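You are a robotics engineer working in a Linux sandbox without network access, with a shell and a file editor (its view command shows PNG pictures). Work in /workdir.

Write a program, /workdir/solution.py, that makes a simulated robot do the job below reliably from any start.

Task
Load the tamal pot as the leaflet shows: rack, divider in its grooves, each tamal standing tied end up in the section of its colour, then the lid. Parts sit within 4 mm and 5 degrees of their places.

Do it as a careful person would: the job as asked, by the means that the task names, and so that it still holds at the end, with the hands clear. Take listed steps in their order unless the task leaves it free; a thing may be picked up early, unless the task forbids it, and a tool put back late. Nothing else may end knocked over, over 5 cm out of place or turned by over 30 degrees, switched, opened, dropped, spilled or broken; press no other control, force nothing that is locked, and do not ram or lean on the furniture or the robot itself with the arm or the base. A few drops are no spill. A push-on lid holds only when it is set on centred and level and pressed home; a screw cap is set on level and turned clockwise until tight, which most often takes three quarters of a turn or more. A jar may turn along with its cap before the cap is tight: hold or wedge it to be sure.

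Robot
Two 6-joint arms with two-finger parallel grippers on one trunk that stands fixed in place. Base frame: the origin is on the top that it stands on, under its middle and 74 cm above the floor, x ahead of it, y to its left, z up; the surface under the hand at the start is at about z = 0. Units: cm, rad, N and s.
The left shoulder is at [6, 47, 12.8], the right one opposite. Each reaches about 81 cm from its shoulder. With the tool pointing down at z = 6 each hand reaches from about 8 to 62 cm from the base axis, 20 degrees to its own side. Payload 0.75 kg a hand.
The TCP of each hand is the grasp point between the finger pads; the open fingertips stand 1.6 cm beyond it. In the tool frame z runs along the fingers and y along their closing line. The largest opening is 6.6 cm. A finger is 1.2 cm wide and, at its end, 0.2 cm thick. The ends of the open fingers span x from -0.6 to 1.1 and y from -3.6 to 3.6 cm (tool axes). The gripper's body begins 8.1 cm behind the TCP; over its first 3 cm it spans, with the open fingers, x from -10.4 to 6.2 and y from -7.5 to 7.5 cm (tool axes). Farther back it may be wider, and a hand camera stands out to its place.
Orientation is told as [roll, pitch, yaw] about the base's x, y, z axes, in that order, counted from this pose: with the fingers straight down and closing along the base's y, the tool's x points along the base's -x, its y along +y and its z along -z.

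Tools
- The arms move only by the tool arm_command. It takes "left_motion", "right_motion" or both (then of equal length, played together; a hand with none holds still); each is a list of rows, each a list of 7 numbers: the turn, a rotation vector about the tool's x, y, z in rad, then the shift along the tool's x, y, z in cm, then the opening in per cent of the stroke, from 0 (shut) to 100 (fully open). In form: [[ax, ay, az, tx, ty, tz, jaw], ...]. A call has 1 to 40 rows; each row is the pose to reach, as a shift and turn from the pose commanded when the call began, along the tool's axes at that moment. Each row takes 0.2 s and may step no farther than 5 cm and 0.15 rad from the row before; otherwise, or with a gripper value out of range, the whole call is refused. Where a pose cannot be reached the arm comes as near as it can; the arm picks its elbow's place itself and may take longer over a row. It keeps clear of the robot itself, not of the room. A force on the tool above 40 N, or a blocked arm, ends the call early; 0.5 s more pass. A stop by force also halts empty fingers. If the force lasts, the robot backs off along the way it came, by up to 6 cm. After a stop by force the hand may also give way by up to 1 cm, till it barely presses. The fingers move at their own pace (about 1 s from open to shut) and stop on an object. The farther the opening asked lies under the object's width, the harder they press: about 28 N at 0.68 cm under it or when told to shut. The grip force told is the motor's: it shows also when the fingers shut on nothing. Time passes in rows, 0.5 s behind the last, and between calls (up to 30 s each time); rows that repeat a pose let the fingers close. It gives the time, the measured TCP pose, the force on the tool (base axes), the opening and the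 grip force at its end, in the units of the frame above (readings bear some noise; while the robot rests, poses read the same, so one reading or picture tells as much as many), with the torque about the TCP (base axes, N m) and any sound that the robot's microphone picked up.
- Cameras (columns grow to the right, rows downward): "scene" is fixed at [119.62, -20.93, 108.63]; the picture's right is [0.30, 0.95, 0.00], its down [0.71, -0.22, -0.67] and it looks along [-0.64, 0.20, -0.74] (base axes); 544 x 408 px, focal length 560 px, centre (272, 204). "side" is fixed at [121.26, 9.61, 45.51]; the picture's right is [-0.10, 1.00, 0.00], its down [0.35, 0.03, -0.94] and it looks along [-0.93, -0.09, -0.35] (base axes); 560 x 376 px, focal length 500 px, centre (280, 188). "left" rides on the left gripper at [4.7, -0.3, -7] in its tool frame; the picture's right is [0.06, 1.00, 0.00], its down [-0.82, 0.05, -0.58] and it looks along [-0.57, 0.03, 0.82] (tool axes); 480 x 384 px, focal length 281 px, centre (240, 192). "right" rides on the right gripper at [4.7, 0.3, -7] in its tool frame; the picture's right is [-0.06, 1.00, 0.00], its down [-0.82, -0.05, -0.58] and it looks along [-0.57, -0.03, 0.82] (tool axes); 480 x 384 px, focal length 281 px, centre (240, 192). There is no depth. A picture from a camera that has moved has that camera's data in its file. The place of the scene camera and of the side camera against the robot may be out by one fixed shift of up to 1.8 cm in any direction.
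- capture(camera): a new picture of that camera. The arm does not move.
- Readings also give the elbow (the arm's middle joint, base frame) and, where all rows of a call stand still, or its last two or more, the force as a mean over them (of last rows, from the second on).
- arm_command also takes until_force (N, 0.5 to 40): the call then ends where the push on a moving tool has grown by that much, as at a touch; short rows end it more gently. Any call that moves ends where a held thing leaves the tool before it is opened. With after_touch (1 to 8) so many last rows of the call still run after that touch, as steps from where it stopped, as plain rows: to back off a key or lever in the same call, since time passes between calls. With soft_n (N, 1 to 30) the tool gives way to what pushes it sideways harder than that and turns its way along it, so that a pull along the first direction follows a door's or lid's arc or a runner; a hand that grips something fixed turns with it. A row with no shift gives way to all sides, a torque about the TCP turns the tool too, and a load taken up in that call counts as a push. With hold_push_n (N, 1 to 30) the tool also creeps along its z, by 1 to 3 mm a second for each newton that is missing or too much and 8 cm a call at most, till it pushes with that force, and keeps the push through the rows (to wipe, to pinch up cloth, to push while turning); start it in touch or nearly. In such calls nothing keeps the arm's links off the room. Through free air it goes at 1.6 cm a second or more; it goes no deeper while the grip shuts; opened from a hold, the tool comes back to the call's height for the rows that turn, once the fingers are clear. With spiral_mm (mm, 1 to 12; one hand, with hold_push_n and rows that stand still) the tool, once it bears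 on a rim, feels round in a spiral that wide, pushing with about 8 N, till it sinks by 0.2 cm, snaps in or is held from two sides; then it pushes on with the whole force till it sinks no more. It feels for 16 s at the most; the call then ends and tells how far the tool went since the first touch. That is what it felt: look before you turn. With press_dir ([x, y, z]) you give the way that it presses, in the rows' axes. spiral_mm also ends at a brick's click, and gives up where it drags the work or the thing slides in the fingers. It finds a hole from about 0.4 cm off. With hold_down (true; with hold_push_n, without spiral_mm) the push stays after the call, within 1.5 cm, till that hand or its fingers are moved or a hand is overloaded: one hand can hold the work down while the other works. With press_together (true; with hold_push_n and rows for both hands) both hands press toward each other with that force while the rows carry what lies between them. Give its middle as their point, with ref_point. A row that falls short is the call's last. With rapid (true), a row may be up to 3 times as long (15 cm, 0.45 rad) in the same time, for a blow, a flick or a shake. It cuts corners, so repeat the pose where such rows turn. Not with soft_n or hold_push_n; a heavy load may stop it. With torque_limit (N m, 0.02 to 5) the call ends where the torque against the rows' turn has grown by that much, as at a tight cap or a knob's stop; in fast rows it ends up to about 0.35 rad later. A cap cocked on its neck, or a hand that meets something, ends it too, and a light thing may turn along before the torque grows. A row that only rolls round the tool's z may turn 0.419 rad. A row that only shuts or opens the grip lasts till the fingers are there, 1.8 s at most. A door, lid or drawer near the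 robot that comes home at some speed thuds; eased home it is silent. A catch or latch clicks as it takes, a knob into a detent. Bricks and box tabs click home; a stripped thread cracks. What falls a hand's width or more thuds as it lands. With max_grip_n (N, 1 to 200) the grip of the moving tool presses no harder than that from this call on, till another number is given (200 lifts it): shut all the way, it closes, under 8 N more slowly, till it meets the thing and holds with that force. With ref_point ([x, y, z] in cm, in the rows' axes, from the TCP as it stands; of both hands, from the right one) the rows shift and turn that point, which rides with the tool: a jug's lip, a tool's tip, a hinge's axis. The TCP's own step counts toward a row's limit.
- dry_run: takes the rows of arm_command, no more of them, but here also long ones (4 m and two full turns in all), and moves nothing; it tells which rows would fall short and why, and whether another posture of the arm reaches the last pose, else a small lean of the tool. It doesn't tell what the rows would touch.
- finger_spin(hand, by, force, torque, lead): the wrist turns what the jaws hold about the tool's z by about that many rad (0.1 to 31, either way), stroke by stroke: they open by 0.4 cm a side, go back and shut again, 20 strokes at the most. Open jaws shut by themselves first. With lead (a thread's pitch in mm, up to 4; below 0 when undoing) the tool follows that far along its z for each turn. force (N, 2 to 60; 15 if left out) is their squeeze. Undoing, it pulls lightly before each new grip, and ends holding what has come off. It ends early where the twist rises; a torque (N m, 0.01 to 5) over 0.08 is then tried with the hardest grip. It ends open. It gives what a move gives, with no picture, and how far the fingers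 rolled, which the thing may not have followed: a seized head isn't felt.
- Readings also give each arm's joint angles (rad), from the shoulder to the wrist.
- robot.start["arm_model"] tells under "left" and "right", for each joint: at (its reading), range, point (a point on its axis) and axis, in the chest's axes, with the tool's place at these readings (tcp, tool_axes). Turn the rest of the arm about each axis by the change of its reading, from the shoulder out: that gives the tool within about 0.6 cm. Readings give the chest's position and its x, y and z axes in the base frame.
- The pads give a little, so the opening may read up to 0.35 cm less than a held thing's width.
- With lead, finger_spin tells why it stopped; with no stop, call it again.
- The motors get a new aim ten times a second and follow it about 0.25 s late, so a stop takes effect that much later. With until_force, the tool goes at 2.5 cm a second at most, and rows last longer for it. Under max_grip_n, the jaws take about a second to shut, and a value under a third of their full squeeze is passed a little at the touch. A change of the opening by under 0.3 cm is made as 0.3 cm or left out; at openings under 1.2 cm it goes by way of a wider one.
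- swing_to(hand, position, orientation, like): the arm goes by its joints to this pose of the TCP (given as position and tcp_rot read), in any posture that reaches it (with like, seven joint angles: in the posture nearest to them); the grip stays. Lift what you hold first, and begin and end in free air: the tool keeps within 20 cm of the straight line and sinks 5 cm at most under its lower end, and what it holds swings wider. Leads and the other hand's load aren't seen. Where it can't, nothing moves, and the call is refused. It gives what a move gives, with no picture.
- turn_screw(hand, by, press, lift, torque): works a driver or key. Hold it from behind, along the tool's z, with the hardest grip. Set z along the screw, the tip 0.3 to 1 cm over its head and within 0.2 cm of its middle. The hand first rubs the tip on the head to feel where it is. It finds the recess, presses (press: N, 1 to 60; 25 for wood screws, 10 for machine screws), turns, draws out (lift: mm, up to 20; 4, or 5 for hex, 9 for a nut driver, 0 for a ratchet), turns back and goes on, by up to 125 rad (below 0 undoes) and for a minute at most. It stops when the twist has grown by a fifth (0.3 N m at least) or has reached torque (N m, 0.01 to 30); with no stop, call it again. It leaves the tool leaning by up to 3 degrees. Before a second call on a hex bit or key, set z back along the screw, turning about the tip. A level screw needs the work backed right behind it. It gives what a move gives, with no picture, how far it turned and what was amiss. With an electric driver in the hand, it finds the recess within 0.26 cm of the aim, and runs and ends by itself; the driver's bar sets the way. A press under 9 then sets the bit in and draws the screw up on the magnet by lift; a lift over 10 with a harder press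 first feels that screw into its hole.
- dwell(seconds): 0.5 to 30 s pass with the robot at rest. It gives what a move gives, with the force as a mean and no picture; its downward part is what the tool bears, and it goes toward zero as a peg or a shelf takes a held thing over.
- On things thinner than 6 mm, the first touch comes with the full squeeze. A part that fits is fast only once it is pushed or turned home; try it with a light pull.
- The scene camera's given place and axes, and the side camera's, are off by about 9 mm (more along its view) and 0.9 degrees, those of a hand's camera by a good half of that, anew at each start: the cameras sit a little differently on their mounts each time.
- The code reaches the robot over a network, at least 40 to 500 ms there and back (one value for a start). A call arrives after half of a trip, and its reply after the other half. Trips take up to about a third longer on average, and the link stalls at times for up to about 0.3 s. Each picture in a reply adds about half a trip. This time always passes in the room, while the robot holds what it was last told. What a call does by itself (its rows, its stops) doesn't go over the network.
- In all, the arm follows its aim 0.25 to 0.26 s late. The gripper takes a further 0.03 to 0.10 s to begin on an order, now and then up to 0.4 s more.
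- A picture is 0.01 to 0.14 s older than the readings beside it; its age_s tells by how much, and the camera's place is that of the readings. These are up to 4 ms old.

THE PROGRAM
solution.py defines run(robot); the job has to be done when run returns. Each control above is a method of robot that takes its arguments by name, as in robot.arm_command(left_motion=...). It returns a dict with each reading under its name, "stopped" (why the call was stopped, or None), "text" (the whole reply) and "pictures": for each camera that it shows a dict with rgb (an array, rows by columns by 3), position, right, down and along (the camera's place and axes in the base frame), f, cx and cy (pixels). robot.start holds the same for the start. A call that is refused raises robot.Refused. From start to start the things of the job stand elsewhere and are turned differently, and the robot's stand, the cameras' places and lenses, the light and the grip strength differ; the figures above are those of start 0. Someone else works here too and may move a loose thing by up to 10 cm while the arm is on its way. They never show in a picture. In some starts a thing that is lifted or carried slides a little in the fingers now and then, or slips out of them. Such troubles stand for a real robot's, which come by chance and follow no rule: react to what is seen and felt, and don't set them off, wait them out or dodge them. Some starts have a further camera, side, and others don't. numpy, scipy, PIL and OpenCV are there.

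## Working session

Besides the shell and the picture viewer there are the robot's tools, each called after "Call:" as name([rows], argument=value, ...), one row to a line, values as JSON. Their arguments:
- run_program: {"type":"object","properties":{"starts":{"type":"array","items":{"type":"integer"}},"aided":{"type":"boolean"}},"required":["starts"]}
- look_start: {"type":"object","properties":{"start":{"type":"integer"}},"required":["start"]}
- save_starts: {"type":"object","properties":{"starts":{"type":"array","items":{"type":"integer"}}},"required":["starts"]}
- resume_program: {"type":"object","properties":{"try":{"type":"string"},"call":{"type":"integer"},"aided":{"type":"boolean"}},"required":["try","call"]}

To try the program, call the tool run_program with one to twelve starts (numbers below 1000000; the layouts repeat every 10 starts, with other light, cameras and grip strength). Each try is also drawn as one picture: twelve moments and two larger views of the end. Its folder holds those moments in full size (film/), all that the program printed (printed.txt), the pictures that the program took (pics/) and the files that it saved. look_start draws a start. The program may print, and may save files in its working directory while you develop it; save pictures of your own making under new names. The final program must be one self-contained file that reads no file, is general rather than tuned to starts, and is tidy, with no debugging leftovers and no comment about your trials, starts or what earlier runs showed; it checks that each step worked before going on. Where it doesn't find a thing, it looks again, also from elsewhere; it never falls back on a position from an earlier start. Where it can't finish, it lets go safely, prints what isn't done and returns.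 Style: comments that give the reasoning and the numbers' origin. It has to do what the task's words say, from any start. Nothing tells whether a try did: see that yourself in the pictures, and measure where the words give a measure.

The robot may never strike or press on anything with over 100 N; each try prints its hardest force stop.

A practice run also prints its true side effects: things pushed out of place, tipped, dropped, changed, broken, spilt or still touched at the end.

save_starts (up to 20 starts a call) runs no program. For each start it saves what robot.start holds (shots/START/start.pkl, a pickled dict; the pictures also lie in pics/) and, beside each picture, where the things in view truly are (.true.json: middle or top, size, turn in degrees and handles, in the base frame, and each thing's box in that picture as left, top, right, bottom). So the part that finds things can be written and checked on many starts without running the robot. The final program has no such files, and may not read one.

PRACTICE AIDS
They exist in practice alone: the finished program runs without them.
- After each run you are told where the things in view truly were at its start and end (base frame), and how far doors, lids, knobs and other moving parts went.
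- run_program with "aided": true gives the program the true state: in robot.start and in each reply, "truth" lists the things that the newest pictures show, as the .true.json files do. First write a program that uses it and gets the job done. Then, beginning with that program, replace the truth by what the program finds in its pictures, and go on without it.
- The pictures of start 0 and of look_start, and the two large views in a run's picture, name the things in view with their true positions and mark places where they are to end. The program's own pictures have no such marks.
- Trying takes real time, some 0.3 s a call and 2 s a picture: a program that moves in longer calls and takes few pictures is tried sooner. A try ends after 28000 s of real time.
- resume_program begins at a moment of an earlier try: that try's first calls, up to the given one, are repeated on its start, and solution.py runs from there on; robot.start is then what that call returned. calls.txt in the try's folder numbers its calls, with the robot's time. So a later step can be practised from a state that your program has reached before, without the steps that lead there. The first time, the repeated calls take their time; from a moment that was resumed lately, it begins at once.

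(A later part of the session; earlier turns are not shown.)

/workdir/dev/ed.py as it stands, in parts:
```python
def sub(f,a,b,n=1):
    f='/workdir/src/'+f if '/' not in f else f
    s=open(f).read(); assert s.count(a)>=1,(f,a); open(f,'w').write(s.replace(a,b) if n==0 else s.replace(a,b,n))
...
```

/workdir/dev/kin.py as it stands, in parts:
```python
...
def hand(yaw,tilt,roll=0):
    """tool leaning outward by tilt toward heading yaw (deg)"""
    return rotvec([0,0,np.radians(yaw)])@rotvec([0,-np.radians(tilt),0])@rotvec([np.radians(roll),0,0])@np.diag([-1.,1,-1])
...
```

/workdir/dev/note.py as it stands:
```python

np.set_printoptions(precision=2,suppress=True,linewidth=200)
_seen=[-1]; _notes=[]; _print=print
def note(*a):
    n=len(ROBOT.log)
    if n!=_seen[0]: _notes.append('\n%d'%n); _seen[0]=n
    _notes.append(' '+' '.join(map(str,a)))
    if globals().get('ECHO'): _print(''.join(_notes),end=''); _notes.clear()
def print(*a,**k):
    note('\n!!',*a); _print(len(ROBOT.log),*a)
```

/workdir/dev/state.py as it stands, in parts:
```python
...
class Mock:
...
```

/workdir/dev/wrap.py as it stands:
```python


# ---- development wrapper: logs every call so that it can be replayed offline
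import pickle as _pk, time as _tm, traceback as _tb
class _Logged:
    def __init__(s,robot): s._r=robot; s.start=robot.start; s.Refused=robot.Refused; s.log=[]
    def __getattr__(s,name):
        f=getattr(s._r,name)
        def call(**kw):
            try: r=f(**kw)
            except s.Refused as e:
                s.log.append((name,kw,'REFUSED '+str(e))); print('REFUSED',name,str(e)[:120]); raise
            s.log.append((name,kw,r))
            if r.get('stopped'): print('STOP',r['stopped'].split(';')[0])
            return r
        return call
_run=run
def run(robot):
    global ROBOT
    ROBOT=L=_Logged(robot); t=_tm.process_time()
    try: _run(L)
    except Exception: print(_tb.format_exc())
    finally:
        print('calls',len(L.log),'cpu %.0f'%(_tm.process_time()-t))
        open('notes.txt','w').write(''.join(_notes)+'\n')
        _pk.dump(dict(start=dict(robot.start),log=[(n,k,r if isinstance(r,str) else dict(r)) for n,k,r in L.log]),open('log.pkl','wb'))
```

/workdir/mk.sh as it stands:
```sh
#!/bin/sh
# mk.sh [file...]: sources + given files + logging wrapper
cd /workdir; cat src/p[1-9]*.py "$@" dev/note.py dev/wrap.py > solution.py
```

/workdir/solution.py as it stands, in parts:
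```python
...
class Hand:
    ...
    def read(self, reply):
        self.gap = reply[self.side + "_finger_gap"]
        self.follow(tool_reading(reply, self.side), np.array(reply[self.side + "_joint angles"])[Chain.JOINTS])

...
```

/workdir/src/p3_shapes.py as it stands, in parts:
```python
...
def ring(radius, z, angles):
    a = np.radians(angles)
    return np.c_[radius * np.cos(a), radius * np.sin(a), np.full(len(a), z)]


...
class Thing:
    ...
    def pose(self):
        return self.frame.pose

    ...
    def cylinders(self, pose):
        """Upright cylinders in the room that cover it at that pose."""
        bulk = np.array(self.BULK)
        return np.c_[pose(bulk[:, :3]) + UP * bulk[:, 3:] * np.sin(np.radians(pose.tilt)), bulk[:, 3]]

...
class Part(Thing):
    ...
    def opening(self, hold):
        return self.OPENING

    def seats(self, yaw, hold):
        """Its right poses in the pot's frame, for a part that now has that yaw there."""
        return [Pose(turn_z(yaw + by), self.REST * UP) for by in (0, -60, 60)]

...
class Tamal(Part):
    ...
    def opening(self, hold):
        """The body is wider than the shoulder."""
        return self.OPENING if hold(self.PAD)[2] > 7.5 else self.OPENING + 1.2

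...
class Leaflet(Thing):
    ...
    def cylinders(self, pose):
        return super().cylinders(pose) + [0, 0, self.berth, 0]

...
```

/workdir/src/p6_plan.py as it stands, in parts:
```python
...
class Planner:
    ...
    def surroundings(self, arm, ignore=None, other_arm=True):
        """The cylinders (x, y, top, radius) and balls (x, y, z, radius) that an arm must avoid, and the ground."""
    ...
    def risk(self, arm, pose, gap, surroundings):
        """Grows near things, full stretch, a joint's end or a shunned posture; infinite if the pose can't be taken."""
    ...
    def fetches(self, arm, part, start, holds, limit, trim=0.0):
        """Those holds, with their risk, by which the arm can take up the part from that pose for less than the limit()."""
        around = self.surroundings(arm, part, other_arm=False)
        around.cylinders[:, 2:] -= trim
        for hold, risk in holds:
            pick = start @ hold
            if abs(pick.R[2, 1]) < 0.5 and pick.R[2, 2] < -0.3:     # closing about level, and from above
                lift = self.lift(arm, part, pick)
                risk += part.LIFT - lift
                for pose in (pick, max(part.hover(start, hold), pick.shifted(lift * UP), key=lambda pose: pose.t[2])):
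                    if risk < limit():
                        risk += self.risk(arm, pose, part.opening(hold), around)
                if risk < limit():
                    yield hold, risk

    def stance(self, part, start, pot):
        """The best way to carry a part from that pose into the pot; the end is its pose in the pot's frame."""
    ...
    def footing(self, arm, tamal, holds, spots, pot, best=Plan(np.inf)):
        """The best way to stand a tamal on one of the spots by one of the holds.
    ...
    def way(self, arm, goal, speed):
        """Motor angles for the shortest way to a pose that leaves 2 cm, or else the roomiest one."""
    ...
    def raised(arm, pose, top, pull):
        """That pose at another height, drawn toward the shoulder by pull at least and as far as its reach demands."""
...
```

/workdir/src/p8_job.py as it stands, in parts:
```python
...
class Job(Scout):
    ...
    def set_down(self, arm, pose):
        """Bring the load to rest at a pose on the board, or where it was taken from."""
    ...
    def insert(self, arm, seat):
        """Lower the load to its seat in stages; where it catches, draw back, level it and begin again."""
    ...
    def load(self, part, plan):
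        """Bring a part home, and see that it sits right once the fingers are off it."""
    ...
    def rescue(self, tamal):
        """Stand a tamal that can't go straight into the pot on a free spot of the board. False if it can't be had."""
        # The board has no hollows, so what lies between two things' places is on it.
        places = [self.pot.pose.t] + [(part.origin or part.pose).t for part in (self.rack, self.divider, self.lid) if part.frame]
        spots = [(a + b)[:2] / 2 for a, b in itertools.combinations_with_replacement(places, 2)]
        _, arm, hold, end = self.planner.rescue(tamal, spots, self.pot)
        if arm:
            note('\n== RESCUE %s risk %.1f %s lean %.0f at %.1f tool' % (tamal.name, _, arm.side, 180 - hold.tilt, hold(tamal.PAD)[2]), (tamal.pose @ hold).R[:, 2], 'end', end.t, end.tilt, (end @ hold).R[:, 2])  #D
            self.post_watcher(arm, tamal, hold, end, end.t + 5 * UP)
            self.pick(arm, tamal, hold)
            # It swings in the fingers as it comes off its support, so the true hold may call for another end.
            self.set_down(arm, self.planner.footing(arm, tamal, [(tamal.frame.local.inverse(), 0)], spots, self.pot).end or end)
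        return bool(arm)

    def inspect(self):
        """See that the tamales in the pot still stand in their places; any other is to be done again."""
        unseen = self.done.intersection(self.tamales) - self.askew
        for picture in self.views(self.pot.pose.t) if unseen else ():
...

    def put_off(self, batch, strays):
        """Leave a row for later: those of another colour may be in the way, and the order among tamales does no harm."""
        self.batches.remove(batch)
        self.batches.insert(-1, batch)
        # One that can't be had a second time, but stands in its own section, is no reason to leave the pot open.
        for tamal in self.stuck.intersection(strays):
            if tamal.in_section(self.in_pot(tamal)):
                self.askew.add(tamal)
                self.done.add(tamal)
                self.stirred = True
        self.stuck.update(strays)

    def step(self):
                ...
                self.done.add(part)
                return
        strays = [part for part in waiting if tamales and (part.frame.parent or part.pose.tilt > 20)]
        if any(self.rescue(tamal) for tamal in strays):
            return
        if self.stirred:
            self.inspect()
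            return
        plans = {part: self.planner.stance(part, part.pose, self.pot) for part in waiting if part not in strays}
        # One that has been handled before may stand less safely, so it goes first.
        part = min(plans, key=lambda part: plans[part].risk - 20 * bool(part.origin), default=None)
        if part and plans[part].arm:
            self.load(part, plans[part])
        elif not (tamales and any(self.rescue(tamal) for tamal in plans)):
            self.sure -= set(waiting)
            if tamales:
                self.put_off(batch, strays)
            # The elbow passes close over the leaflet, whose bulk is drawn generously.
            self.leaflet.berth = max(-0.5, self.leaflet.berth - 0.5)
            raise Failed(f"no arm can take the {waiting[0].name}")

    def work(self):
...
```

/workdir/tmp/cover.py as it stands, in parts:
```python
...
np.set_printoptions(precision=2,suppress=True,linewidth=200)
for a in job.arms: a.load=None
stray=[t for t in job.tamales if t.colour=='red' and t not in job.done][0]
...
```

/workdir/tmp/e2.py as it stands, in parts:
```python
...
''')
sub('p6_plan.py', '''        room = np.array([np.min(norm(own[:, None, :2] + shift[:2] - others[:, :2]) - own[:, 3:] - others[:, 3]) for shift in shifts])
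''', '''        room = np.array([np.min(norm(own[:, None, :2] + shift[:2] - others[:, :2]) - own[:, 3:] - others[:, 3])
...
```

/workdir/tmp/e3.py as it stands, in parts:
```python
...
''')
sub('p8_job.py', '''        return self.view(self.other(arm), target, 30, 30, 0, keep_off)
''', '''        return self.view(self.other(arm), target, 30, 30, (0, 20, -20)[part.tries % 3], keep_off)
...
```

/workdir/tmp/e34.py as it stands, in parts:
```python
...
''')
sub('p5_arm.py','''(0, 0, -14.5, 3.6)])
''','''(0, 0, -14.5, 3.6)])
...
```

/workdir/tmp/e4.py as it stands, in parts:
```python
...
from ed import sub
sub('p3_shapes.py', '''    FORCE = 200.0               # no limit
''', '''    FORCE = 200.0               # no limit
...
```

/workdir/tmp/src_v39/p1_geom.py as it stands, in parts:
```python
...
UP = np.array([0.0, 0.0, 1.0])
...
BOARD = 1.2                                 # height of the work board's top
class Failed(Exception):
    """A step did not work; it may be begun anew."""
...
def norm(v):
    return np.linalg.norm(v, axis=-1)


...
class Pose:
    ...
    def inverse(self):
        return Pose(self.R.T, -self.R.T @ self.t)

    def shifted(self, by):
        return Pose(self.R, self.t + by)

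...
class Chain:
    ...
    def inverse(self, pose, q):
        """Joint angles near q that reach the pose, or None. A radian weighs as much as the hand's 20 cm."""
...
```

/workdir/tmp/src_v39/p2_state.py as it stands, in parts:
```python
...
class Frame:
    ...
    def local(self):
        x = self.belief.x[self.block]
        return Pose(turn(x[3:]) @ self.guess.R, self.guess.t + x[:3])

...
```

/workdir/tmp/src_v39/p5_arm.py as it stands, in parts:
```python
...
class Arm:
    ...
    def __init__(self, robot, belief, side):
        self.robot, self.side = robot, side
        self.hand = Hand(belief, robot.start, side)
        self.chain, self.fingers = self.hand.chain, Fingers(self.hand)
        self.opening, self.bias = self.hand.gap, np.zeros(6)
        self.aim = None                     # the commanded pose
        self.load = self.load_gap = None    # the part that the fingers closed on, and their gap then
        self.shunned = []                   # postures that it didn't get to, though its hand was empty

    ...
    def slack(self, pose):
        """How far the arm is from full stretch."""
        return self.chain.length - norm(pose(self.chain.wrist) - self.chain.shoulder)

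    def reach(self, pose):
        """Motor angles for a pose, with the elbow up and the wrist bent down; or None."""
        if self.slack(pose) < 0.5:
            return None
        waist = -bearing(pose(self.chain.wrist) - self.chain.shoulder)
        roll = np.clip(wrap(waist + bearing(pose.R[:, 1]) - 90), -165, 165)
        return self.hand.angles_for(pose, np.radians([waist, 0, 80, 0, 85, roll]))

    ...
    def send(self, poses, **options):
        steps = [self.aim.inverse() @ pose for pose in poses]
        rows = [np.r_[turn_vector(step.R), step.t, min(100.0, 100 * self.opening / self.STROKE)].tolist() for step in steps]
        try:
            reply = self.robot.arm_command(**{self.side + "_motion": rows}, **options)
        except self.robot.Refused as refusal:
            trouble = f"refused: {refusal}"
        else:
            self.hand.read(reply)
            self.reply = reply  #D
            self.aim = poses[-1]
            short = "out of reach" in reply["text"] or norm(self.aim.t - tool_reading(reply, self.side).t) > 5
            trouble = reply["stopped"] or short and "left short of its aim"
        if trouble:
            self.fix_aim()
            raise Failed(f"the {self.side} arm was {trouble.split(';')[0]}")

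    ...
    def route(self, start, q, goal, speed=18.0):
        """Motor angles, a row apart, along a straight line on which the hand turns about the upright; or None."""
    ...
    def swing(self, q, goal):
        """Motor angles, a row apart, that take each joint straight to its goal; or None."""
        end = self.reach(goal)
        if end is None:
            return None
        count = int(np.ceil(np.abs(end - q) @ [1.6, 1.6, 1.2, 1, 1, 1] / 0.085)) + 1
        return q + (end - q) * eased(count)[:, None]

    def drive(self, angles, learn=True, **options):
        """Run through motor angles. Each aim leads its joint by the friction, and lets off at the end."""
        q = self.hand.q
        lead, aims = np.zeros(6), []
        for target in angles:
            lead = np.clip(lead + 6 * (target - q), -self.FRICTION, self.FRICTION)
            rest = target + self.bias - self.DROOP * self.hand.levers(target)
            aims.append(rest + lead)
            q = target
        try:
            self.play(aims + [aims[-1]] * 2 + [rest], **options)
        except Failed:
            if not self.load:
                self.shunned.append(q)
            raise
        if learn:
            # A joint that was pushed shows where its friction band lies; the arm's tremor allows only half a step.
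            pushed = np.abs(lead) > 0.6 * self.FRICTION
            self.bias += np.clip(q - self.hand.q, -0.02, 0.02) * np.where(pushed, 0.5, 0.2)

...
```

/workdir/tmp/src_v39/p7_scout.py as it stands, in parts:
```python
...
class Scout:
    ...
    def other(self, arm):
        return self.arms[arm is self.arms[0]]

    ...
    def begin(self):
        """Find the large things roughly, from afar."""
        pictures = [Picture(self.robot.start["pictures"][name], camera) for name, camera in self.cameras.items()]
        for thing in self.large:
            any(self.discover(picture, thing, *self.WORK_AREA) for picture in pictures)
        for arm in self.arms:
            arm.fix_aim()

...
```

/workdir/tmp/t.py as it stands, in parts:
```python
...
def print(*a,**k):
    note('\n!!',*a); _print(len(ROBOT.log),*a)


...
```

View /workdir/tmp/m.png

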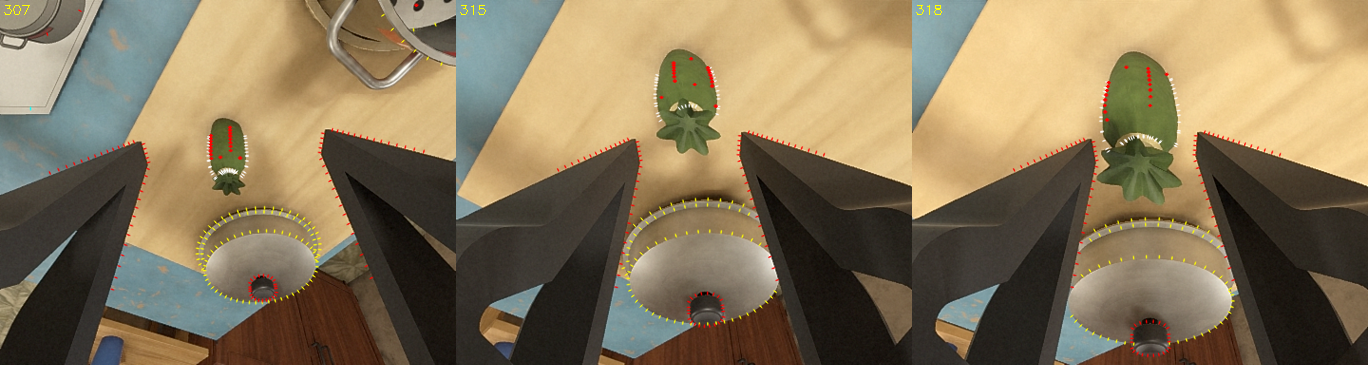

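```bash
cd /workdir && cat > tmp/w1.py <<'E'
import sys; sys.path.insert(0,'/workdir/dev'); import state, numpy as np
name,n=sys.argv[1],int(sys.argv[2])
G,D=state.load(name); G['ECHO']=False
M=G['ROBOT']=state.Mock(D,n+1); job=G['Job'](M)
P=G['Planner']; way=P.way
def dbg(self,arm,goal,speed):
    try: return way(self,arm,goal,speed)
    except G['Failed']:
        if len(M.log)<n-1: raise
        print('FAIL at',len(M.log),'start',arm.pose.t,arm.pose.R[:,2],'goal',goal.t,goal.R[:,2],'slack',arm.slack(goal),'q',arm.hand.q,'reach',arm.reach(goal),file=sys.stderr)
        start,around,gap=arm.pose,self.surroundings(arm),max(arm.hand.gap,arm.opening)
        import itertools
        for rise,pull,bend in itertools.product((0,4,9,15),(0,7),(0,1)):
            top=max(start.t[2],goal.t[2])+rise
            stops=[self.raised(arm,e,top,pull) for e in (start,goal)]+[goal]
            if any(s is None for s in stops): print(rise,pull,bend,'no stop',file=sys.stderr); continue
            here,legs=start,[arm.hand.q[None]]
            for i,stop in enumerate(stops):
                leg=arm.swing(legs[-1][-1],stop) if bend and i==1 else arm.route(here,legs[-1][-1],stop,speed)
                if leg is None: print(rise,pull,bend,'leg',i,'none',stop.t,file=sys.stderr); break
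                here=stop; legs.append(leg)
            else:
                room=np.array([self.room(arm,q,gap,around,arm.load) for q in np.vstack(legs)])
                print(rise,pull,bend,'room0 %.2f min %.2f'%(room[0].min(),room.min()),np.unravel_index(room.argmin(),room.shape),room.shape,file=sys.stderr)
        raise state.End
P.way=dbg
import io,contextlib
with contextlib.redirect_stdout(io.StringIO()):
    try: job.begin(); job.work()
    except state.End: pass
E
(OPENBLAS_NUM_THREADS=1 timeout 560 python3 tmp/w1.py 045_start5 194 > tmp/o1.txt 2>&1 &  OPENBLAS_NUM_THREADS=1 timeout 560 python3 tmp/w1.py 045_start4 376 > tmp/o2.txt 2>&1; wait); cat tmp/o1.txt tmp/o2.txt
```

```text
FAIL at 194 start [15.97  2.71 14.61] [ 0.51  0.03 -0.86] goal [53.07  0.1   6.93] [ 0.11 -0.11 -0.99] slack -4.224523634942052 q [ 1.57  0.35  1.45 -0.51  1.43  1.16] reach None
0 0 0 leg 1 none [50.23  2.92 14.61]
0 0 1 leg 1 none [50.23  2.92 14.61]
0 7 0 leg 2 none [53.07  0.1   6.93]
0 7 1 leg 1 none [48.11  5.04 14.61]
4 0 0 leg 1 none [50.23  2.92 18.61]
4 0 1 leg 1 none [50.23  2.92 18.61]
4 7 0 leg 1 none [48.11  5.04 18.61]
4 7 1 leg 1 none [48.11  5.04 18.61]
9 0 0 leg 1 none [47.4   5.75 23.61]
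9 0 1 leg 1 none [47.4   5.75 23.61]
9 7 0 leg 1 none [48.11  5.04 23.61]
9 7 1 leg 1 none [48.11  5.04 23.61]
15 0 0 leg 1 none [45.98  7.16 29.61]
15 0 1 leg 1 none [45.98  7.16 29.61]
15 7 0 leg 1 none [45.28  7.86 29.61]
15 7 1 leg 1 none [45.28  7.86 29.61]
FAIL at 376 start [21.57 31.51 14.01] [ 0.24 -0.46 -0.85] goal [53.01  0.05  6.17] [ 0.19 -0.19 -0.96] slack -1.7858274553589837 q [ 0.53 -0.77  2.58  0.41  0.87 -0.27] reach None
0 0 0 leg 1 none [50.18  2.87 14.01]
0 0 1 leg 1 none [50.18  2.87 14.01]
0 7 0 leg 2 none [53.01  0.05  6.17]
0 7 1 leg 2 none [53.01  0.05  6.17]
4 0 0 leg 1 none [50.18  2.87 18.01]
4 0 1 leg 1 none [50.18  2.87 18.01]
4 7 0 leg 2 none [53.01  0.05  6.17]
4 7 1 leg 2 none [53.01  0.05  6.17]
9 0 0 leg 1 none [47.35  5.7  23.01]
9 0 1 leg 1 none [47.35  5.7  23.01]
9 7 0 leg 1 none [48.05  4.99 23.01]
9 7 1 leg 1 none [48.05  4.99 23.01]
15 0 0 leg 1 none [45.93  7.11 29.01]
15 0 1 leg 1 none [45.93  7.11 29.01]
15 7 0 leg 1 none [45.22  7.82 29.01]
15 7 1 leg 1 none [45.22  7.82 29.01]
```

```bash
cd /workdir && cat > tmp/e1.py <<'E'
import sys; sys.path.insert(0,'/workdir/dev')
from ed import *
sub('p5_arm.py','''        self.aim = None                     # the commanded pose
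''','''        self.aim = None                     # the commanded pose
        self.force = 0.0                    # on the tool, when it last came to rest
''')
sub('p5_arm.py','''            self.aim = poses[-1]
            short''','''            self.aim, self.force = poses[-1], norm(np.array(reply[self.side + "_force"]))
            short''')
sub('p5_arm.py','''        if learn:
            # A joint''','''        # Friction alone reads up to 7 N. A hand that is held up would only learn to press ever harder.
        if learn and self.force < 12:
            # A joint''')
sub('p6_plan.py','''                if risk < limit():
                    yield hold, risk
''','''                # Nothing else may lie between the fingers, such as a vane that the part leans on.
                if risk < limit() and self.risk(arm, pick, part.opening(hold) - 1.6, around) < np.inf:
                    yield hold, risk
''')
sub('p8_job.py','''            # It swings in the fingers as it comes off its support, so the true hold may call for another end.
            self.set_down(arm, self.planner.footing(arm, tamal, [(tamal.frame.local.inverse(), 0)], spots, self.pot).end or end)
''','''            # It swings in the fingers as it comes off its support, so the true hold may call for another end.
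            # If there is none, the hand goes where it was to go, and lays it down as it hangs.
            hanging = end @ hold @ tamal.frame.local
            hanging = hanging.shifted((BOARD - tamal.lowest(hanging)) * UP)
            end = self.planner.footing(arm, tamal, [(tamal.frame.local.inverse(), 0)], spots, self.pot).end
            self.set_down(arm, end or hanging)
''')
sub('p3_shapes.py','''    def seats(self, yaw, hold):
        """The fingers open across the row."""''','''    def lowest(self, pose):
        """The height of its lowest point."""
        return pose(np.vstack([*self.skin, ring(self.FRILL, self.HEIGHT, range(0, 360, 30))]))[:, 2].min()

    def seats(self, yaw, hold):
        """The fingers open across the row."""''')
sub('p8_job.py','''    def put_off(self, batch, strays):''','''    def blocked(self, tamal):
        """Whether one that has fallen into the pot, and is still there, takes up the room above its slot."""
        slot = (self.pot.pose @ tamal.section)((*tamal.slot, 0))
        fallen = [other for other in self.sure.intersection(self.tamales) - self.done if other.frame.parent]
        return any(norm(other.cylinders(other.pose)[:, :2] - slot[:2]).min() < 2.6 for other in fallen)

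    def put_off(self, batch, strays):''')
sub('p8_job.py','''        plans = {part: self.planner.stance(part, part.pose, self.pot) for part in waiting if part not in strays}
''','''        ready = [part for part in waiting if not (part in strays or tamales and self.blocked(part))]
        plans = {part: self.planner.stance(part, part.pose, self.pot) for part in ready}
''')
E
python3 tmp/e1.py; sed -n 1,80p src/p1_geom.py
```

```text
import collections
import contextlib
import functools
import itertools

import cv2
import numpy as np
from scipy import ndimage
from scipy.spatial.transform import Rotation

UP = np.array([0.0, 0.0, 1.0])
FINGERS_DOWN = np.diag([-1.0, 1.0, -1.0])   # the tool's axes at roll, pitch and yaw 0
BOARD = 1.2                                 # height of the work board's top


class Failed(Exception):
    """A step did not work; it may be begun anew."""


class Missing(Exception):
    """A thing has been looked for everywhere in vain."""


# ---------------------------------------------------------------- geometry

def turn(v):
    """Rotation matrix of a rotation vector."""
    return cv2.Rodrigues(np.asarray(v, float))[0]


def turn_z(degrees):
    return turn(UP * np.radians(degrees))


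def turn_vector(R):
    return Rotation.from_matrix(R).as_rotvec()


def heading(degrees):
    return turn_z(degrees)[:, 0]


def bearing(v):
    return np.degrees(np.arctan2(v[1], v[0]))


def wrap(degrees, period=360.0):
    return (degrees + period / 2) % period - period / 2


def norm(v):
    return np.linalg.norm(v, axis=-1)


def unit(v):
    return v / np.maximum(norm(v), 1e-9)[..., None]


class Pose:
    """Axes R (as columns) and origin t; a @ b chains two poses, a(points) maps points."""

    def __init__(self, R=np.eye(3), t=(0, 0, 0)):
        self.R, self.t = np.array(R, float), np.array(t, float)

    def __matmul__(self, other):
        return Pose(self.R @ other.R, self(other.t))

    def __call__(self, points):
        return np.asarray(points, float) @ self.R.T + self.t

    def inverse(self):
        return Pose(self.R.T, -self.R.T @ self.t)

    def shifted(self, by):
        return Pose(self.R, self.t + by)

    def swung(self, by, point):
        """The pose turned by a rotation vector about a point of the room."""
        return Pose(t=point) @ Pose(turn(by)) @ self.shifted(-point)
```

```bash
cd /workdir && cat > tmp/e1.py <<'E'
import sys; sys.path.insert(0,'/workdir/dev')
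from ed import *
sub('p8_job.py','''        fallen = [other for other in self.sure.intersection(self.tamales) - self.done if other.frame.parent]
''','''        fallen = [other for other in set(self.tamales) - self.done if other in self.things and other.frame.parent]
''')
sub('p8_job.py','''raise Failed(f"no arm can take the {waiting[0].name}")''','''raise Failed(f"there is no way to load the {waiting[0].name}")''')
E
python3 tmp/e1.py; sed -i 's/^for a in job.arms: a.load=None/for a in job.arms: a.load=None; a.force=0./' tmp/cover.py;  OPENBLAS_NUM_THREADS=1 timeout 570 python3 tmp/cover.py 40 | awk '{print}' | tail -41
```

```text
n1 tilt 33 head r 2.5 z 12.2 risk 21 left h 7.9 lean 45 endtilt 0 4s
n2 tilt 17 head r 7.6 z 13.0 risk 24 left h 9.0 lean 45 endtilt 0 7s
n2 tilt 19 head r 7.5 z 13.0 risk 26 left h 9.0 lean 45 endtilt 0 7s
n0 tilt 12 head r 7.6 z 13.1 risk 22 left h 9.1 lean 60 endtilt 0 11s
n0 tilt 18 head r 4.4 z 13.0 risk 13 left h 8.0 lean 60 endtilt 0 10s
n0 tilt 12 head r 7.2 z 13.1 risk 19 right h 9.0 lean 45 endtilt 0 11s
n0 tilt 20 head r 7.6 z 12.9 risk 15 right h 7.9 lean 45 endtilt 0 7s
n0 tilt 21 head r 7.7 z 12.9 risk 18 right h 7.9 lean 45 endtilt 0 7s
n0 tilt 34 head r 7.4 z 12.1 risk 24 right h 7.9 lean 45 endtilt 0 5s
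n1 tilt 24 head r 5.6 z 12.7 risk 16 left h 7.9 lean 45 endtilt 0 7s
n0 tilt 29 head r 5.9 z 12.5 risk 27 left h 9.1 lean 60 endtilt 0 7s
n0 tilt 29 head r 7.7 z 12.5 risk 27 right h 9.0 lean 45 endtilt 0 5s
n0 tilt 33 head r 3.3 z 12.2 risk 30 left h 9.2 lean 75 endtilt 0 4s
n0 tilt 23 head r 5.1 z 12.8 risk 16 left h 8.1 lean 75 endtilt 0 8s
n0 tilt 22 head r 5.2 z 12.8 risk 16 right h 7.8 lean 0 endtilt 0 9s
n1 tilt 16 head r 5.9 z 13.0 risk 16 left h 7.9 lean 45 endtilt 0 7s
n0 tilt 26 head r 7.8 z 12.6 risk 16 right h 8.0 lean 60 endtilt 0 5s
n0 tilt 18 head r 4.3 z 13.0 risk 15 left h 8.0 lean 60 endtilt 0 8s
n0 tilt 12 head r 7.6 z 13.1 risk 12 right h 7.9 lean 45 endtilt 0 8s
n0 tilt 32 head r 4.7 z 12.3 risk 22 right h 7.8 lean 15 endtilt 0 6s
n0 tilt 18 head r 3.5 z 13.0 risk 13 left h 8.0 lean 60 endtilt 0 8s
n1 tilt 17 head r 7.6 z 13.0 risk 20 right h 7.9 lean 30 endtilt 0 8s
n0 tilt 24 head r 7.5 z 12.7 risk 22 right h 9.0 lean 45 endtilt 0 6s
n0 tilt 25 head r 1.8 z 12.7 risk 15 left h 8.0 lean 60 endtilt 0 6s
n0 tilt 28 head r 7.8 z 12.5 risk 17 right h 8.0 lean 60 endtilt 0 5s
n0 tilt 18 head r 7.6 z 13.0 risk 17 right h 7.9 lean 45 endtilt 0 7s
n1 tilt 31 head r 2.0 z 12.3 risk 23 left h 7.9 lean 45 endtilt 0 5s
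n0 tilt 18 head r 7.6 z 13.0 risk 22 right h 9.0 lean 45 endtilt 0 8s
n1 tilt 28 head r 5.3 z 12.5 risk 18 left h 8.0 lean 60 endtilt 0 5s
n0 tilt 16 head r 2.8 z 13.0 risk 16 left h 7.9 lean 45 endtilt 0 6s
n1 tilt 33 head r 7.6 z 12.2 risk 35 right h 8.9 lean 15 endtilt 0 6s
n2 tilt 20 head r 7.5 z 12.9 risk 25 left h 9.0 lean 45 endtilt 0 7s
n1 tilt 29 head r 7.7 z 12.5 risk 31 right h 8.9 lean 30 endtilt 0 11s
n0 tilt 31 head r 4.0 z 12.3 risk 21 left h 7.9 lean 45 endtilt 0 5s
n0 tilt 15 head r 1.9 z 13.1 risk 12 left h 8.0 lean 60 endtilt 0 8s
n0 tilt 28 head r 7.8 z 12.5 risk 26 right h 7.8 lean 15 endtilt 0 7s
n0 tilt 18 head r 7.5 z 13.0 risk 15 right h 7.9 lean 30 endtilt 0 10s
n0 tilt 33 head r 7.5 z 12.2 risk 25 right h 7.9 lean 45 endtilt 0 5s
n1 tilt 13 head r 6.4 z 13.1 risk 16 left h 7.9 lean 45 endtilt 0 10s
n0 tilt 22 head r 5.7 z 12.8 risk 16 right h 7.8 lean 0 endtilt 0 10s
1.0
```

```bash
cd /workdir && ./mk.sh dev/faults.py && python3 -c "import ast;ast.parse(open('solution.py').read())" && rm -rf runs/044_* runs/038_*
```

```text
(no output)
```

Call:
run_program(starts=[0,2,5,6,9,14], aided=true)

```text
start 0: the program ran to its end; ended at 1225 s after 538 calls; force stops 0; side effects: ts green0 was dropped, not set down; ts green2 was dropped, not set down; ts green1 was dropped, not set down; picture: runs/046_start0/film.png
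truly, at the start (base frame, cm): steaming rack middle [42.8, -18.0, 7.5], turned 135.0 degrees; pot divider middle [50.2, 3.2, 5.8], turned -165.0 degrees; green tamal middle [13.4, 19.1, 6.4], turned 135.0 degrees; green tamal middle [22.6, 19.8, 6.4], turned 135.0 degrees; green tamal middle [4.2, 18.4, 6.4], turned 135.0 degrees; red tamal middle [14.1, 28.3, 6.4], turned 135.0 degrees; red tamal middle [12.7, 9.9, 6.4], turned 135.0 degrees; red tamal middle [17.7, 14.8, 6.4], turned 135.0 degrees; pink tamal middle [18.4, 24.0, 6.4], turned 135.0 degrees; pink tamal middle [9.2, 23.3, 6.4], turned 135.0 degrees; pink tamal middle [8.5, 14.1, 6.4], turned 135.0 degrees; domed lid middle [62.8, -16.8, 5.0], turned 135.0 degrees; tamal pot middle [27.9, -1.1, 7.0], turned 135.0 degrees; tamal work board middle [36.4, -0.4, 1.5], turned 135.0 degrees; leaflet middle [19.0, -25.7, 13.3], turned 140.0 degrees
truly, at the end (base frame, cm): steaming rack middle [27.9, -1.1, 7.9], turned 135.0 degrees; pot divider middle [25.8, -0.6, 8.8], turned -105.0 degrees; green tamal middle [22.1, -2.0, 9.4], turned 76.0 degrees; green tamal middle [26.9, -7.1, 9.4], turned 31.0 degrees; green tamal middle [24.9, -4.1, 9.4], turned 87.0 degrees; red tamal middle [31.7, -2.4, 9.4], turned 165.0 degrees; red tamal middle [33.3, 0.7, 9.4], turned 165.0 degrees; red tamal middle [31.5, -5.9, 9.4], turned 164.0 degrees; pink tamal middle [29.9, 4.1, 9.4], turned -74.0 degrees; pink tamal middle [26.8, 2.4, 9.4], turned -75.0 degrees; pink tamal middle [23.5, 2.2, 9.4], turned 106.0 degrees; domed lid middle [27.8, -1.1, 15.6], turned 133.0 degrees; leaflet middle [19.0, -25.7, 13.3], turned 140.0 degrees; tamal pot middle [27.9, -1.1, 7.0], turned 135.0 degrees; tamal work board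 middle [36.4, -0.4, 1.5], turned 135.0 degrees
32 Beginning anew: the rack is no longer where it was.
129 INJECT green tamal [23.6  9.4 19.6]
132 Beginning anew: injected slip.
235 INJECT green tamal [16.   6.5 14.3]
238 Beginning anew: injected slip.
287 INJECT green tamal [17.3  9.3 14. ]
290 Beginning anew: injected slip.
499 STOP stopped in row 5 (right hand): the held thing left the tool
500 Beginning anew: the right arm was stopped in row 5 (right hand): the held thing left the tool.
538 The pot is loaded and closed.
538 calls 538 cpu 205

start 2: the program ran to its end; ended at 1215 s after 569 calls; force stops 0; side effects: none; picture: runs/046_start2/film.png
truly, at the start (base frame, cm): steaming rack middle [42.8, -18.0, 7.5], turned 135.0 degrees; pot divider middle [50.2, 3.2, 5.8], turned -165.0 degrees; green tamal middle [13.4, 19.1, 6.4], turned 135.0 degrees; green tamal middle [22.6, 19.8, 6.4], turned 135.0 degrees; green tamal middle [4.2, 18.4, 6.4], turned 135.0 degrees; red tamal middle [14.1, 28.3, 6.4], turned 135.0 degrees; red tamal middle [12.7, 9.9, 6.4], turned 135.0 degrees; red tamal middle [17.7, 14.8, 6.4], turned 135.0 degrees; pink tamal middle [18.4, 24.0, 6.4], turned 135.0 degrees; pink tamal middle [9.2, 23.3, 6.4], turned 135.0 degrees; pink tamal middle [8.5, 14.1, 6.4], turned 135.0 degrees; domed lid middle [62.8, -16.8, 5.0], turned 135.0 degrees; tamal pot middle [28.0, -1.1, 7.0], turned 135.0 degrees; tamal work board middle [36.4, -0.4, 1.5], turned 135.0 degrees; leaflet middle [22.0, -28.2, 14.4], turned 119.0 degrees
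truly, at the end (base frame, cm): steaming rack middle [28.0, -1.1, 7.9], turned 135.0 degrees; pot divider middle [26.1, -0.5, 8.8], turned -104.0 degrees; green tamal middle [22.3, -1.7, 9.4], turned 45.0 degrees; green tamal middle [27.3, -6.7, 9.4], turned -136.0 degrees; green tamal middle [25.2, -4.0, 9.4], turned 46.0 degrees; red tamal middle [32.0, -2.2, 9.4], turned 166.0 degrees; red tamal middle [33.1, 1.0, 9.4], turned -177.0 degrees; red tamal middle [31.5, -5.7, 9.4], turned 164.0 degrees; pink tamal middle [29.8, 4.3, 9.4], turned -129.0 degrees; pink tamal middle [27.1, 2.7, 9.4], turned -74.0 degrees; pink tamal middle [23.6, 2.2, 9.4], turned 106.0 degrees; domed lid middle [28.0, -1.0, 15.6], turned 137.0 degrees; leaflet middle [20.7, -28.3, 14.2], turned 119.0 degrees; tamal pot middle [28.0, -1.1, 7.0], turned 135.0 degrees; tamal work board middle [36.4, -0.4, 1.5], turned 135.0 degrees
51 Beginning anew: the rack isn't seen in the fingers.
280 INJECT red tamal [28.7  3.4 15.6]
283 Beginning anew: injected slip.
373 INJECT pink tamal [29.7  5.7 15.3]
376 Beginning anew: injected slip.
453 STOP stopped in row 8 (right hand): the held thing left the tool
454 Beginning anew: the right arm was stopped in row 8 (right hand): the held thing left the tool.
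569 The pot is loaded and closed.
569 calls 569 cpu 294

start 5: the program ran to its end; ended at 2695 s after 999 calls; force stops 0; side effects: ts green2 was dropped, not set down; ts green1 was dropped, not set down; ts green0 was dropped, not set down; picture: runs/046_start5/film.png
truly, at the start (base frame, cm): steaming rack middle [42.8, -18.0, 7.5], turned 135.0 degrees; pot divider middle [50.2, 3.2, 5.8], turned -165.0 degrees; green tamal middle [13.4, 19.1, 6.4], turned 135.0 degrees; green tamal middle [22.6, 19.8, 6.4], turned 135.0 degrees; green tamal middle [4.2, 18.4, 6.4], turned 135.0 degrees; red tamal middle [14.1, 28.3, 6.4], turned 135.0 degrees; red tamal middle [12.7, 9.9, 6.4], turned 135.0 degrees; red tamal middle [17.7, 14.8, 6.4], turned 135.0 degrees; pink tamal middle [18.4, 24.0, 6.4], turned 135.0 degrees; pink tamal middle [9.2, 23.3, 6.4], turned 135.0 degrees; pink tamal middle [8.5, 14.1, 6.4], turned 135.0 degrees; domed lid middle [62.8, -16.8, 5.0], turned 135.0 degrees; tamal pot middle [27.9, -1.1, 7.0], turned 135.0 degrees; tamal work board middle [36.4, -0.4, 1.5], turned 135.0 degrees; leaflet middle [21.4, -27.7, 13.3], turned 140.0 degrees
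truly, at the end (base frame, cm): steaming rack middle [27.9, -1.3, 7.9], turned 137.0 degrees; pot divider middle [25.9, -0.8, 8.8], turned -103.0 degrees; green tamal middle [25.7, -5.0, 5.6], turned 40.0 degrees; green tamal middle [46.8, -8.3, 6.4], turned 180.0 degrees; green tamal middle [50.6, 0.9, 6.4], turned -155.0 degrees; red tamal middle [31.7, -2.2, 9.4], turned 165.0 degrees; red tamal middle [33.4, 0.9, 9.4], turned 169.0 degrees; red tamal middle [31.6, -5.9, 9.4], turned 166.0 degrees; pink tamal middle [26.7, 2.4, 9.4], turned -74.0 degrees; pink tamal middle [29.8, 4.1, 9.4], turned -74.0 degrees; pink tamal middle [23.4, 2.3, 9.4], turned -75.0 degrees; domed lid middle [62.8, -16.9, 5.0], turned 135.0 degrees; tamal work board middle [36.4, -0.4, 1.5], turned 135.0 degrees; tamal pot middle [27.9, -1.3, 7.0], turned 137.0 degrees; leaflet middle [21.4, -27.7, 13.3], turned 140.0 degrees
20 Beginning anew: the right hand's camera doesn't show the pot and its fingers as it should.
160 INJECT green tamal [19.7  3.3 14.9]
163 Beginning anew: injected slip.
192 Beginning anew: the left arm can't reach [53.8 -1.  11.8].
199 STOP stopped in row 9 (left hand): the force on the tool changed by as much as was asked
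204 STOP stopped in row 5 (left hand): the force on the tool changed by as much as was asked
210 STOP stopped in row 9 (left hand): the force on the tool changed by as much as was asked
214 STOP stopped in row 5 (left hand): the force on the tool changed by as much as was asked
241 INJECT green tamal [24.4 -0.6 15.4]
244 Beginning anew: injected slip.
291 Beginning anew: the left arm can't reach [50.9  2.  21. ].
304 STOP stopped in row 5 (left hand): the force on the tool changed by as much as was asked
313 STOP stopped in row 7 (left hand): the force on the tool changed by as much as was asked
344 INJECT green tamal [37.1 -3.2 28. ]
347 Beginning anew: injected slip.
364 Beginning anew: the green tamal is no longer where it was.
409 Beginning anew: there is no way to load the green tamal.
577 Beginning anew: there is no way to load the green tamal.
604 Beginning anew: there is no way to load the green tamal.
827 STOP stopped in row 8 (left hand): the held thing left the tool
887 Beginning anew: the fingers didn't close on the green tamal.
933 Beginning anew: the left arm can't reach [50.9  2.  13.9].
952 Beginning anew: there is no way to load the green tamal.
996 Beginning anew: the left arm finds no free way.
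999 Beginning anew: the left arm finds no free way.
999 Not in place: green tamal, green tamal, green tamal, lid.
999 calls 999 cpu 946

start 6: the program ran to its end; ended at 1969 s after 682 calls; force stops 0; side effects: none; picture: runs/046_start6/film.png
truly, at the start (base frame, cm): steaming rack middle [42.8, -18.0, 7.5], turned 135.0 degrees; pot divider middle [50.2, 3.2, 5.8], turned -165.0 degrees; green tamal middle [13.4, 19.1, 6.4], turned 135.0 degrees; green tamal middle [22.6, 19.8, 6.4], turned 135.0 degrees; green tamal middle [4.2, 18.4, 6.4], turned 135.0 degrees; red tamal middle [14.1, 28.3, 6.4], turned 135.0 degrees; red tamal middle [12.7, 9.9, 6.4], turned 135.0 degrees; red tamal middle [17.7, 14.8, 6.4], turned 135.0 degrees; pink tamal middle [18.4, 24.0, 6.4], turned 135.0 degrees; pink tamal middle [9.2, 23.3, 6.4], turned 135.0 degrees; pink tamal middle [8.5, 14.1, 6.4], turned 135.0 degrees; domed lid middle [62.8, -16.8, 5.0], turned 135.0 degrees; tamal pot middle [27.9, -1.1, 7.0], turned 135.0 degrees; tamal work board middle [36.4, -0.4, 1.5], turned 135.0 degrees; leaflet middle [15.1, -27.8, 13.3], turned 146.0 degrees
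truly, at the end (base frame, cm): steaming rack middle [27.9, -1.2, 7.9], turned 135.0 degrees; pot divider middle [26.0, -0.7, 8.8], turned -105.0 degrees; green tamal middle [22.2, -2.1, 9.4], turned 45.0 degrees; green tamal middle [27.1, -6.6, 9.4], turned -136.0 degrees; green tamal middle [25.2, -3.8, 9.4], turned 45.0 degrees; red tamal middle [31.5, -5.7, 9.4], turned -1.0 degrees; red tamal middle [31.7, -2.3, 9.4], turned 76.0 degrees; red tamal middle [27.5, 4.5, 5.7], turned 91.0 degrees; pink tamal middle [18.4, 24.0, 6.4], turned 135.0 degrees; pink tamal middle [9.2, 23.3, 6.4], turned 135.0 degrees; pink tamal middle [8.5, 14.1, 6.4], turned 135.0 degrees; domed lid middle [62.8, -16.8, 5.0], turned 135.0 degrees; leaflet middle [15.1, -27.8, 13.3], turned 146.0 degrees; tamal pot middle [27.9, -1.2, 7.0], turned 135.0 degrees; tamal work board middle [36.4, -0.4, 1.5], turned 135.0 degrees
205 INJECT red tamal [23.7  5.7 15.6]
208 Beginning anew: injected slip.
248 INJECT red tamal [22.4 11.4 15.4]
251 Beginning anew: injected slip.
275 STOP stopped in row 30 (left hand): the held thing left the tool
276 Beginning anew: the left arm was stopped in row 30 (left hand): the held thing left the tool.
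359 INJECT red tamal [26.9  1.1 15.6]
362 Beginning anew: injected slip.
384 STOP stopped in row 8 (right hand): the held thing left the tool
385 Beginning anew: the right arm was stopped in row 8 (right hand): the held thing left the tool.
460 Beginning anew: there is no way to load the red tamal.
461 Beginning anew: there is no way to load the pink tamal.
486 Beginning anew: there is no way to load the red tamal.
511 Beginning anew: there is no way to load the pink tamal.
521 Beginning anew: there is no way to load the red tamal.
546 Beginning anew: there is no way to load the pink tamal.
555 Beginning anew: there is no way to load the red tamal.
580 Beginning anew: there is no way to load the pink tamal.
589 Beginning anew: there is no way to load the red tamal.
614 Beginning anew: there is no way to load the pink tamal.
623 Beginning anew: there is no way to load the red tamal.
648 Beginning anew: there is no way to load the pink tamal.
657 Beginning anew: there is no way to load the red tamal.
682 Beginning anew: there is no way to load the pink tamal.
682 Not in place: red tamal, pink tamal, pink tamal, pink tamal, lid.
682 calls 682 cpu 733

start 9: the program ran to its end; ended at 2505 s after 761 calls; force stops 0; side effects: none; picture: runs/046_start9/film.png
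truly, at the start (base frame, cm): steaming rack middle [42.8, -18.0, 7.5], turned 135.0 degrees; pot divider middle [50.2, 3.2, 5.8], turned -165.0 degrees; green tamal middle [13.4, 19.1, 6.4], turned 135.0 degrees; green tamal middle [22.6, 19.8, 6.4], turned 135.0 degrees; green tamal middle [4.2, 18.4, 6.4], turned 135.0 degrees; red tamal middle [14.1, 28.3, 6.4], turned 135.0 degrees; red tamal middle [12.7, 9.9, 6.4], turned 135.0 degrees; red tamal middle [17.7, 14.8, 6.4], turned 135.0 degrees; pink tamal middle [18.4, 24.0, 6.4], turned 135.0 degrees; pink tamal middle [9.2, 23.3, 6.4], turned 135.0 degrees; pink tamal middle [8.5, 14.1, 6.4], turned 135.0 degrees; domed lid middle [62.8, -16.8, 5.0], turned 135.0 degrees; tamal pot middle [27.9, -1.1, 7.0], turned 135.0 degrees; tamal work board middle [36.4, -0.4, 1.5], turned 135.0 degrees; leaflet middle [18.8, -20.7, 13.3], turned 137.0 degrees
truly, at the end (base frame, cm): steaming rack middle [27.9, -1.1, 7.9], turned 138.0 degrees; pot divider middle [25.9, -0.7, 8.8], turned -105.0 degrees; green tamal middle [24.9, -4.0, 9.4], turned 46.0 degrees; green tamal middle [27.0, -7.0, 9.4], turned -137.0 degrees; green tamal middle [22.4, -2.3, 9.4], turned -109.0 degrees; red tamal middle [31.9, -2.0, 9.4], turned 143.0 degrees; red tamal middle [27.4, 4.3, 5.5], turned 97.0 degrees; red tamal middle [31.3, -5.4, 9.4], turned 166.0 degrees; pink tamal middle [47.2, -6.6, 6.4], turned 171.0 degrees; pink tamal middle [9.2, 23.3, 6.4], turned 135.0 degrees; pink tamal middle [8.5, 14.1, 6.4], turned 135.0 degrees; domed lid middle [62.8, -16.8, 5.0], turned 135.0 degrees; leaflet middle [18.8, -20.7, 13.3], turned 137.0 degrees; tamal pot middle [27.9, -1.1, 7.0], turned 135.0 degrees; tamal work board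 middle [36.4, -0.4, 1.5], turned 135.0 degrees
32 Beginning anew: the rack is no longer where it was.
152 INJECT green tamal [13.3  9.5 13.6]
155 Beginning anew: injected slip.
194 Beginning anew: there is no way to load the green tamal.
201 Beginning anew: the red tamal is no longer where it was.
287 INJECT red tamal [24.7  9.6 14.1]
290 Beginning anew: injected slip.
376 INJECT red tamal [24.   5.6 15.5]
379 Beginning anew: injected slip.
411 Beginning anew: the red tamal is no longer where it was.
425 Beginning anew: there is no way to load the red tamal.
426 Beginning anew: there is no way to load the pink tamal.
512 Beginning anew: there is no way to load the red tamal.
575 Beginning anew: there is no way to load the pink tamal.
585 Beginning anew: there is no way to load the red tamal.
610 Beginning anew: there is no way to load the pink tamal.
620 Beginning anew: there is no way to load the red tamal.
645 Beginning anew: there is no way to load the pink tamal.
655 Beginning anew: there is no way to load the red tamal.
680 Beginning anew: there is no way to load the pink tamal.
690 Beginning anew: there is no way to load the red tamal.
715 Beginning anew: there is no way to load the pink tamal.
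725 Beginning anew: there is no way to load the red tamal.
750 Beginning anew: there is no way to load the pink tamal.
760 Beginning anew: there is no way to load the red tamal.
761 Not in place: pink tamal, pink tamal, pink tamal, red tamal, lid.
761 calls 761 cpu 772

start 14: the program ran to its end; ended at 1572 s after 565 calls; force stops 0; side effects: none; picture: runs/046_start14/film.png
truly, at the start (base frame, cm): steaming rack middle [42.8, -18.0, 7.5], turned 135.0 degrees; pot divider middle [50.2, 3.2, 5.8], turned -165.0 degrees; green tamal middle [13.4, 19.1, 6.4], turned 135.0 degrees; green tamal middle [22.6, 19.8, 6.4], turned 135.0 degrees; green tamal middle [4.2, 18.4, 6.4], turned 135.0 degrees; red tamal middle [14.1, 28.3, 6.4], turned 135.0 degrees; red tamal middle [12.7, 9.9, 6.4], turned 135.0 degrees; red tamal middle [17.7, 14.8, 6.4], turned 135.0 degrees; pink tamal middle [18.4, 24.0, 6.4], turned 135.0 degrees; pink tamal middle [9.2, 23.3, 6.4], turned 135.0 degrees; pink tamal middle [8.5, 14.1, 6.4], turned 135.0 degrees; domed lid middle [62.8, -16.8, 5.0], turned 135.0 degrees; leaflet middle [24.4, -30.6, 13.3], turned 132.0 degrees; tamal work board middle [36.4, -0.4, 1.5], turned 135.0 degrees; tamal pot middle [27.9, -1.1, 7.0], turned 135.0 degrees
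truly, at the end (base frame, cm): steaming rack middle [27.8, -1.1, 7.9], turned 134.0 degrees; pot divider middle [25.8, -0.7, 8.8], turned -105.0 degrees; green tamal middle [22.2, -2.3, 9.4], turned 53.0 degrees; green tamal middle [26.8, -6.7, 9.4], turned -133.0 degrees; green tamal middle [24.9, -4.0, 9.4], turned 45.0 degrees; red tamal middle [31.4, -5.6, 9.4], turned 165.0 degrees; red tamal middle [33.5, 0.8, 9.4], turned 133.0 degrees; red tamal middle [27.4, 3.6, 5.5], turned 105.0 degrees; pink tamal middle [18.4, 24.0, 6.4], turned 135.0 degrees; pink tamal middle [9.2, 23.3, 6.4], turned 135.0 degrees; pink tamal middle [8.5, 14.1, 6.4], turned 135.0 degrees; domed lid middle [62.8, -16.8, 5.0], turned 135.0 degrees; leaflet middle [24.4, -30.6, 13.3], turned 132.0 degrees; tamal pot middle [27.9, -1.1, 7.0], turned 135.0 degrees; tamal work board middle [36.4, -0.4, 1.5], turned 135.0 degrees
169 INJECT green tamal [14.5 17.2 12.8]
172 Beginning anew: injected slip.
223 INJECT red tamal [24.7  6.9 16.9]
226 Beginning anew: injected slip.
275 INJECT red tamal [29.   0.8 15.5]
278 Beginning anew: injected slip.
351 Beginning anew: there is no way to load the red tamal.
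352 Beginning anew: there is no way to load the pink tamal.
362 Beginning anew: there is no way to load the red tamal.
387 Beginning anew: there is no way to load the pink tamal.
396 Beginning anew: there is no way to load the red tamal.
421 Beginning anew: there is no way to load the pink tamal.
430 Beginning anew: there is no way to load the red tamal.
455 Beginning anew: there is no way to load the pink tamal.
464 Beginning anew: there is no way to load the red tamal.
489 Beginning anew: there is no way to load the pink tamal.
498 Beginning anew: there is no way to load the red tamal.
523 Beginning anew: there is no way to load the pink tamal.
532 Beginning anew: there is no way to load the red tamal.
565 Beginning anew: there is no way to load the pink tamal.
565 Not in place: red tamal, pink tamal, pink tamal, pink tamal, lid.
565 calls 565 cpu 636
```

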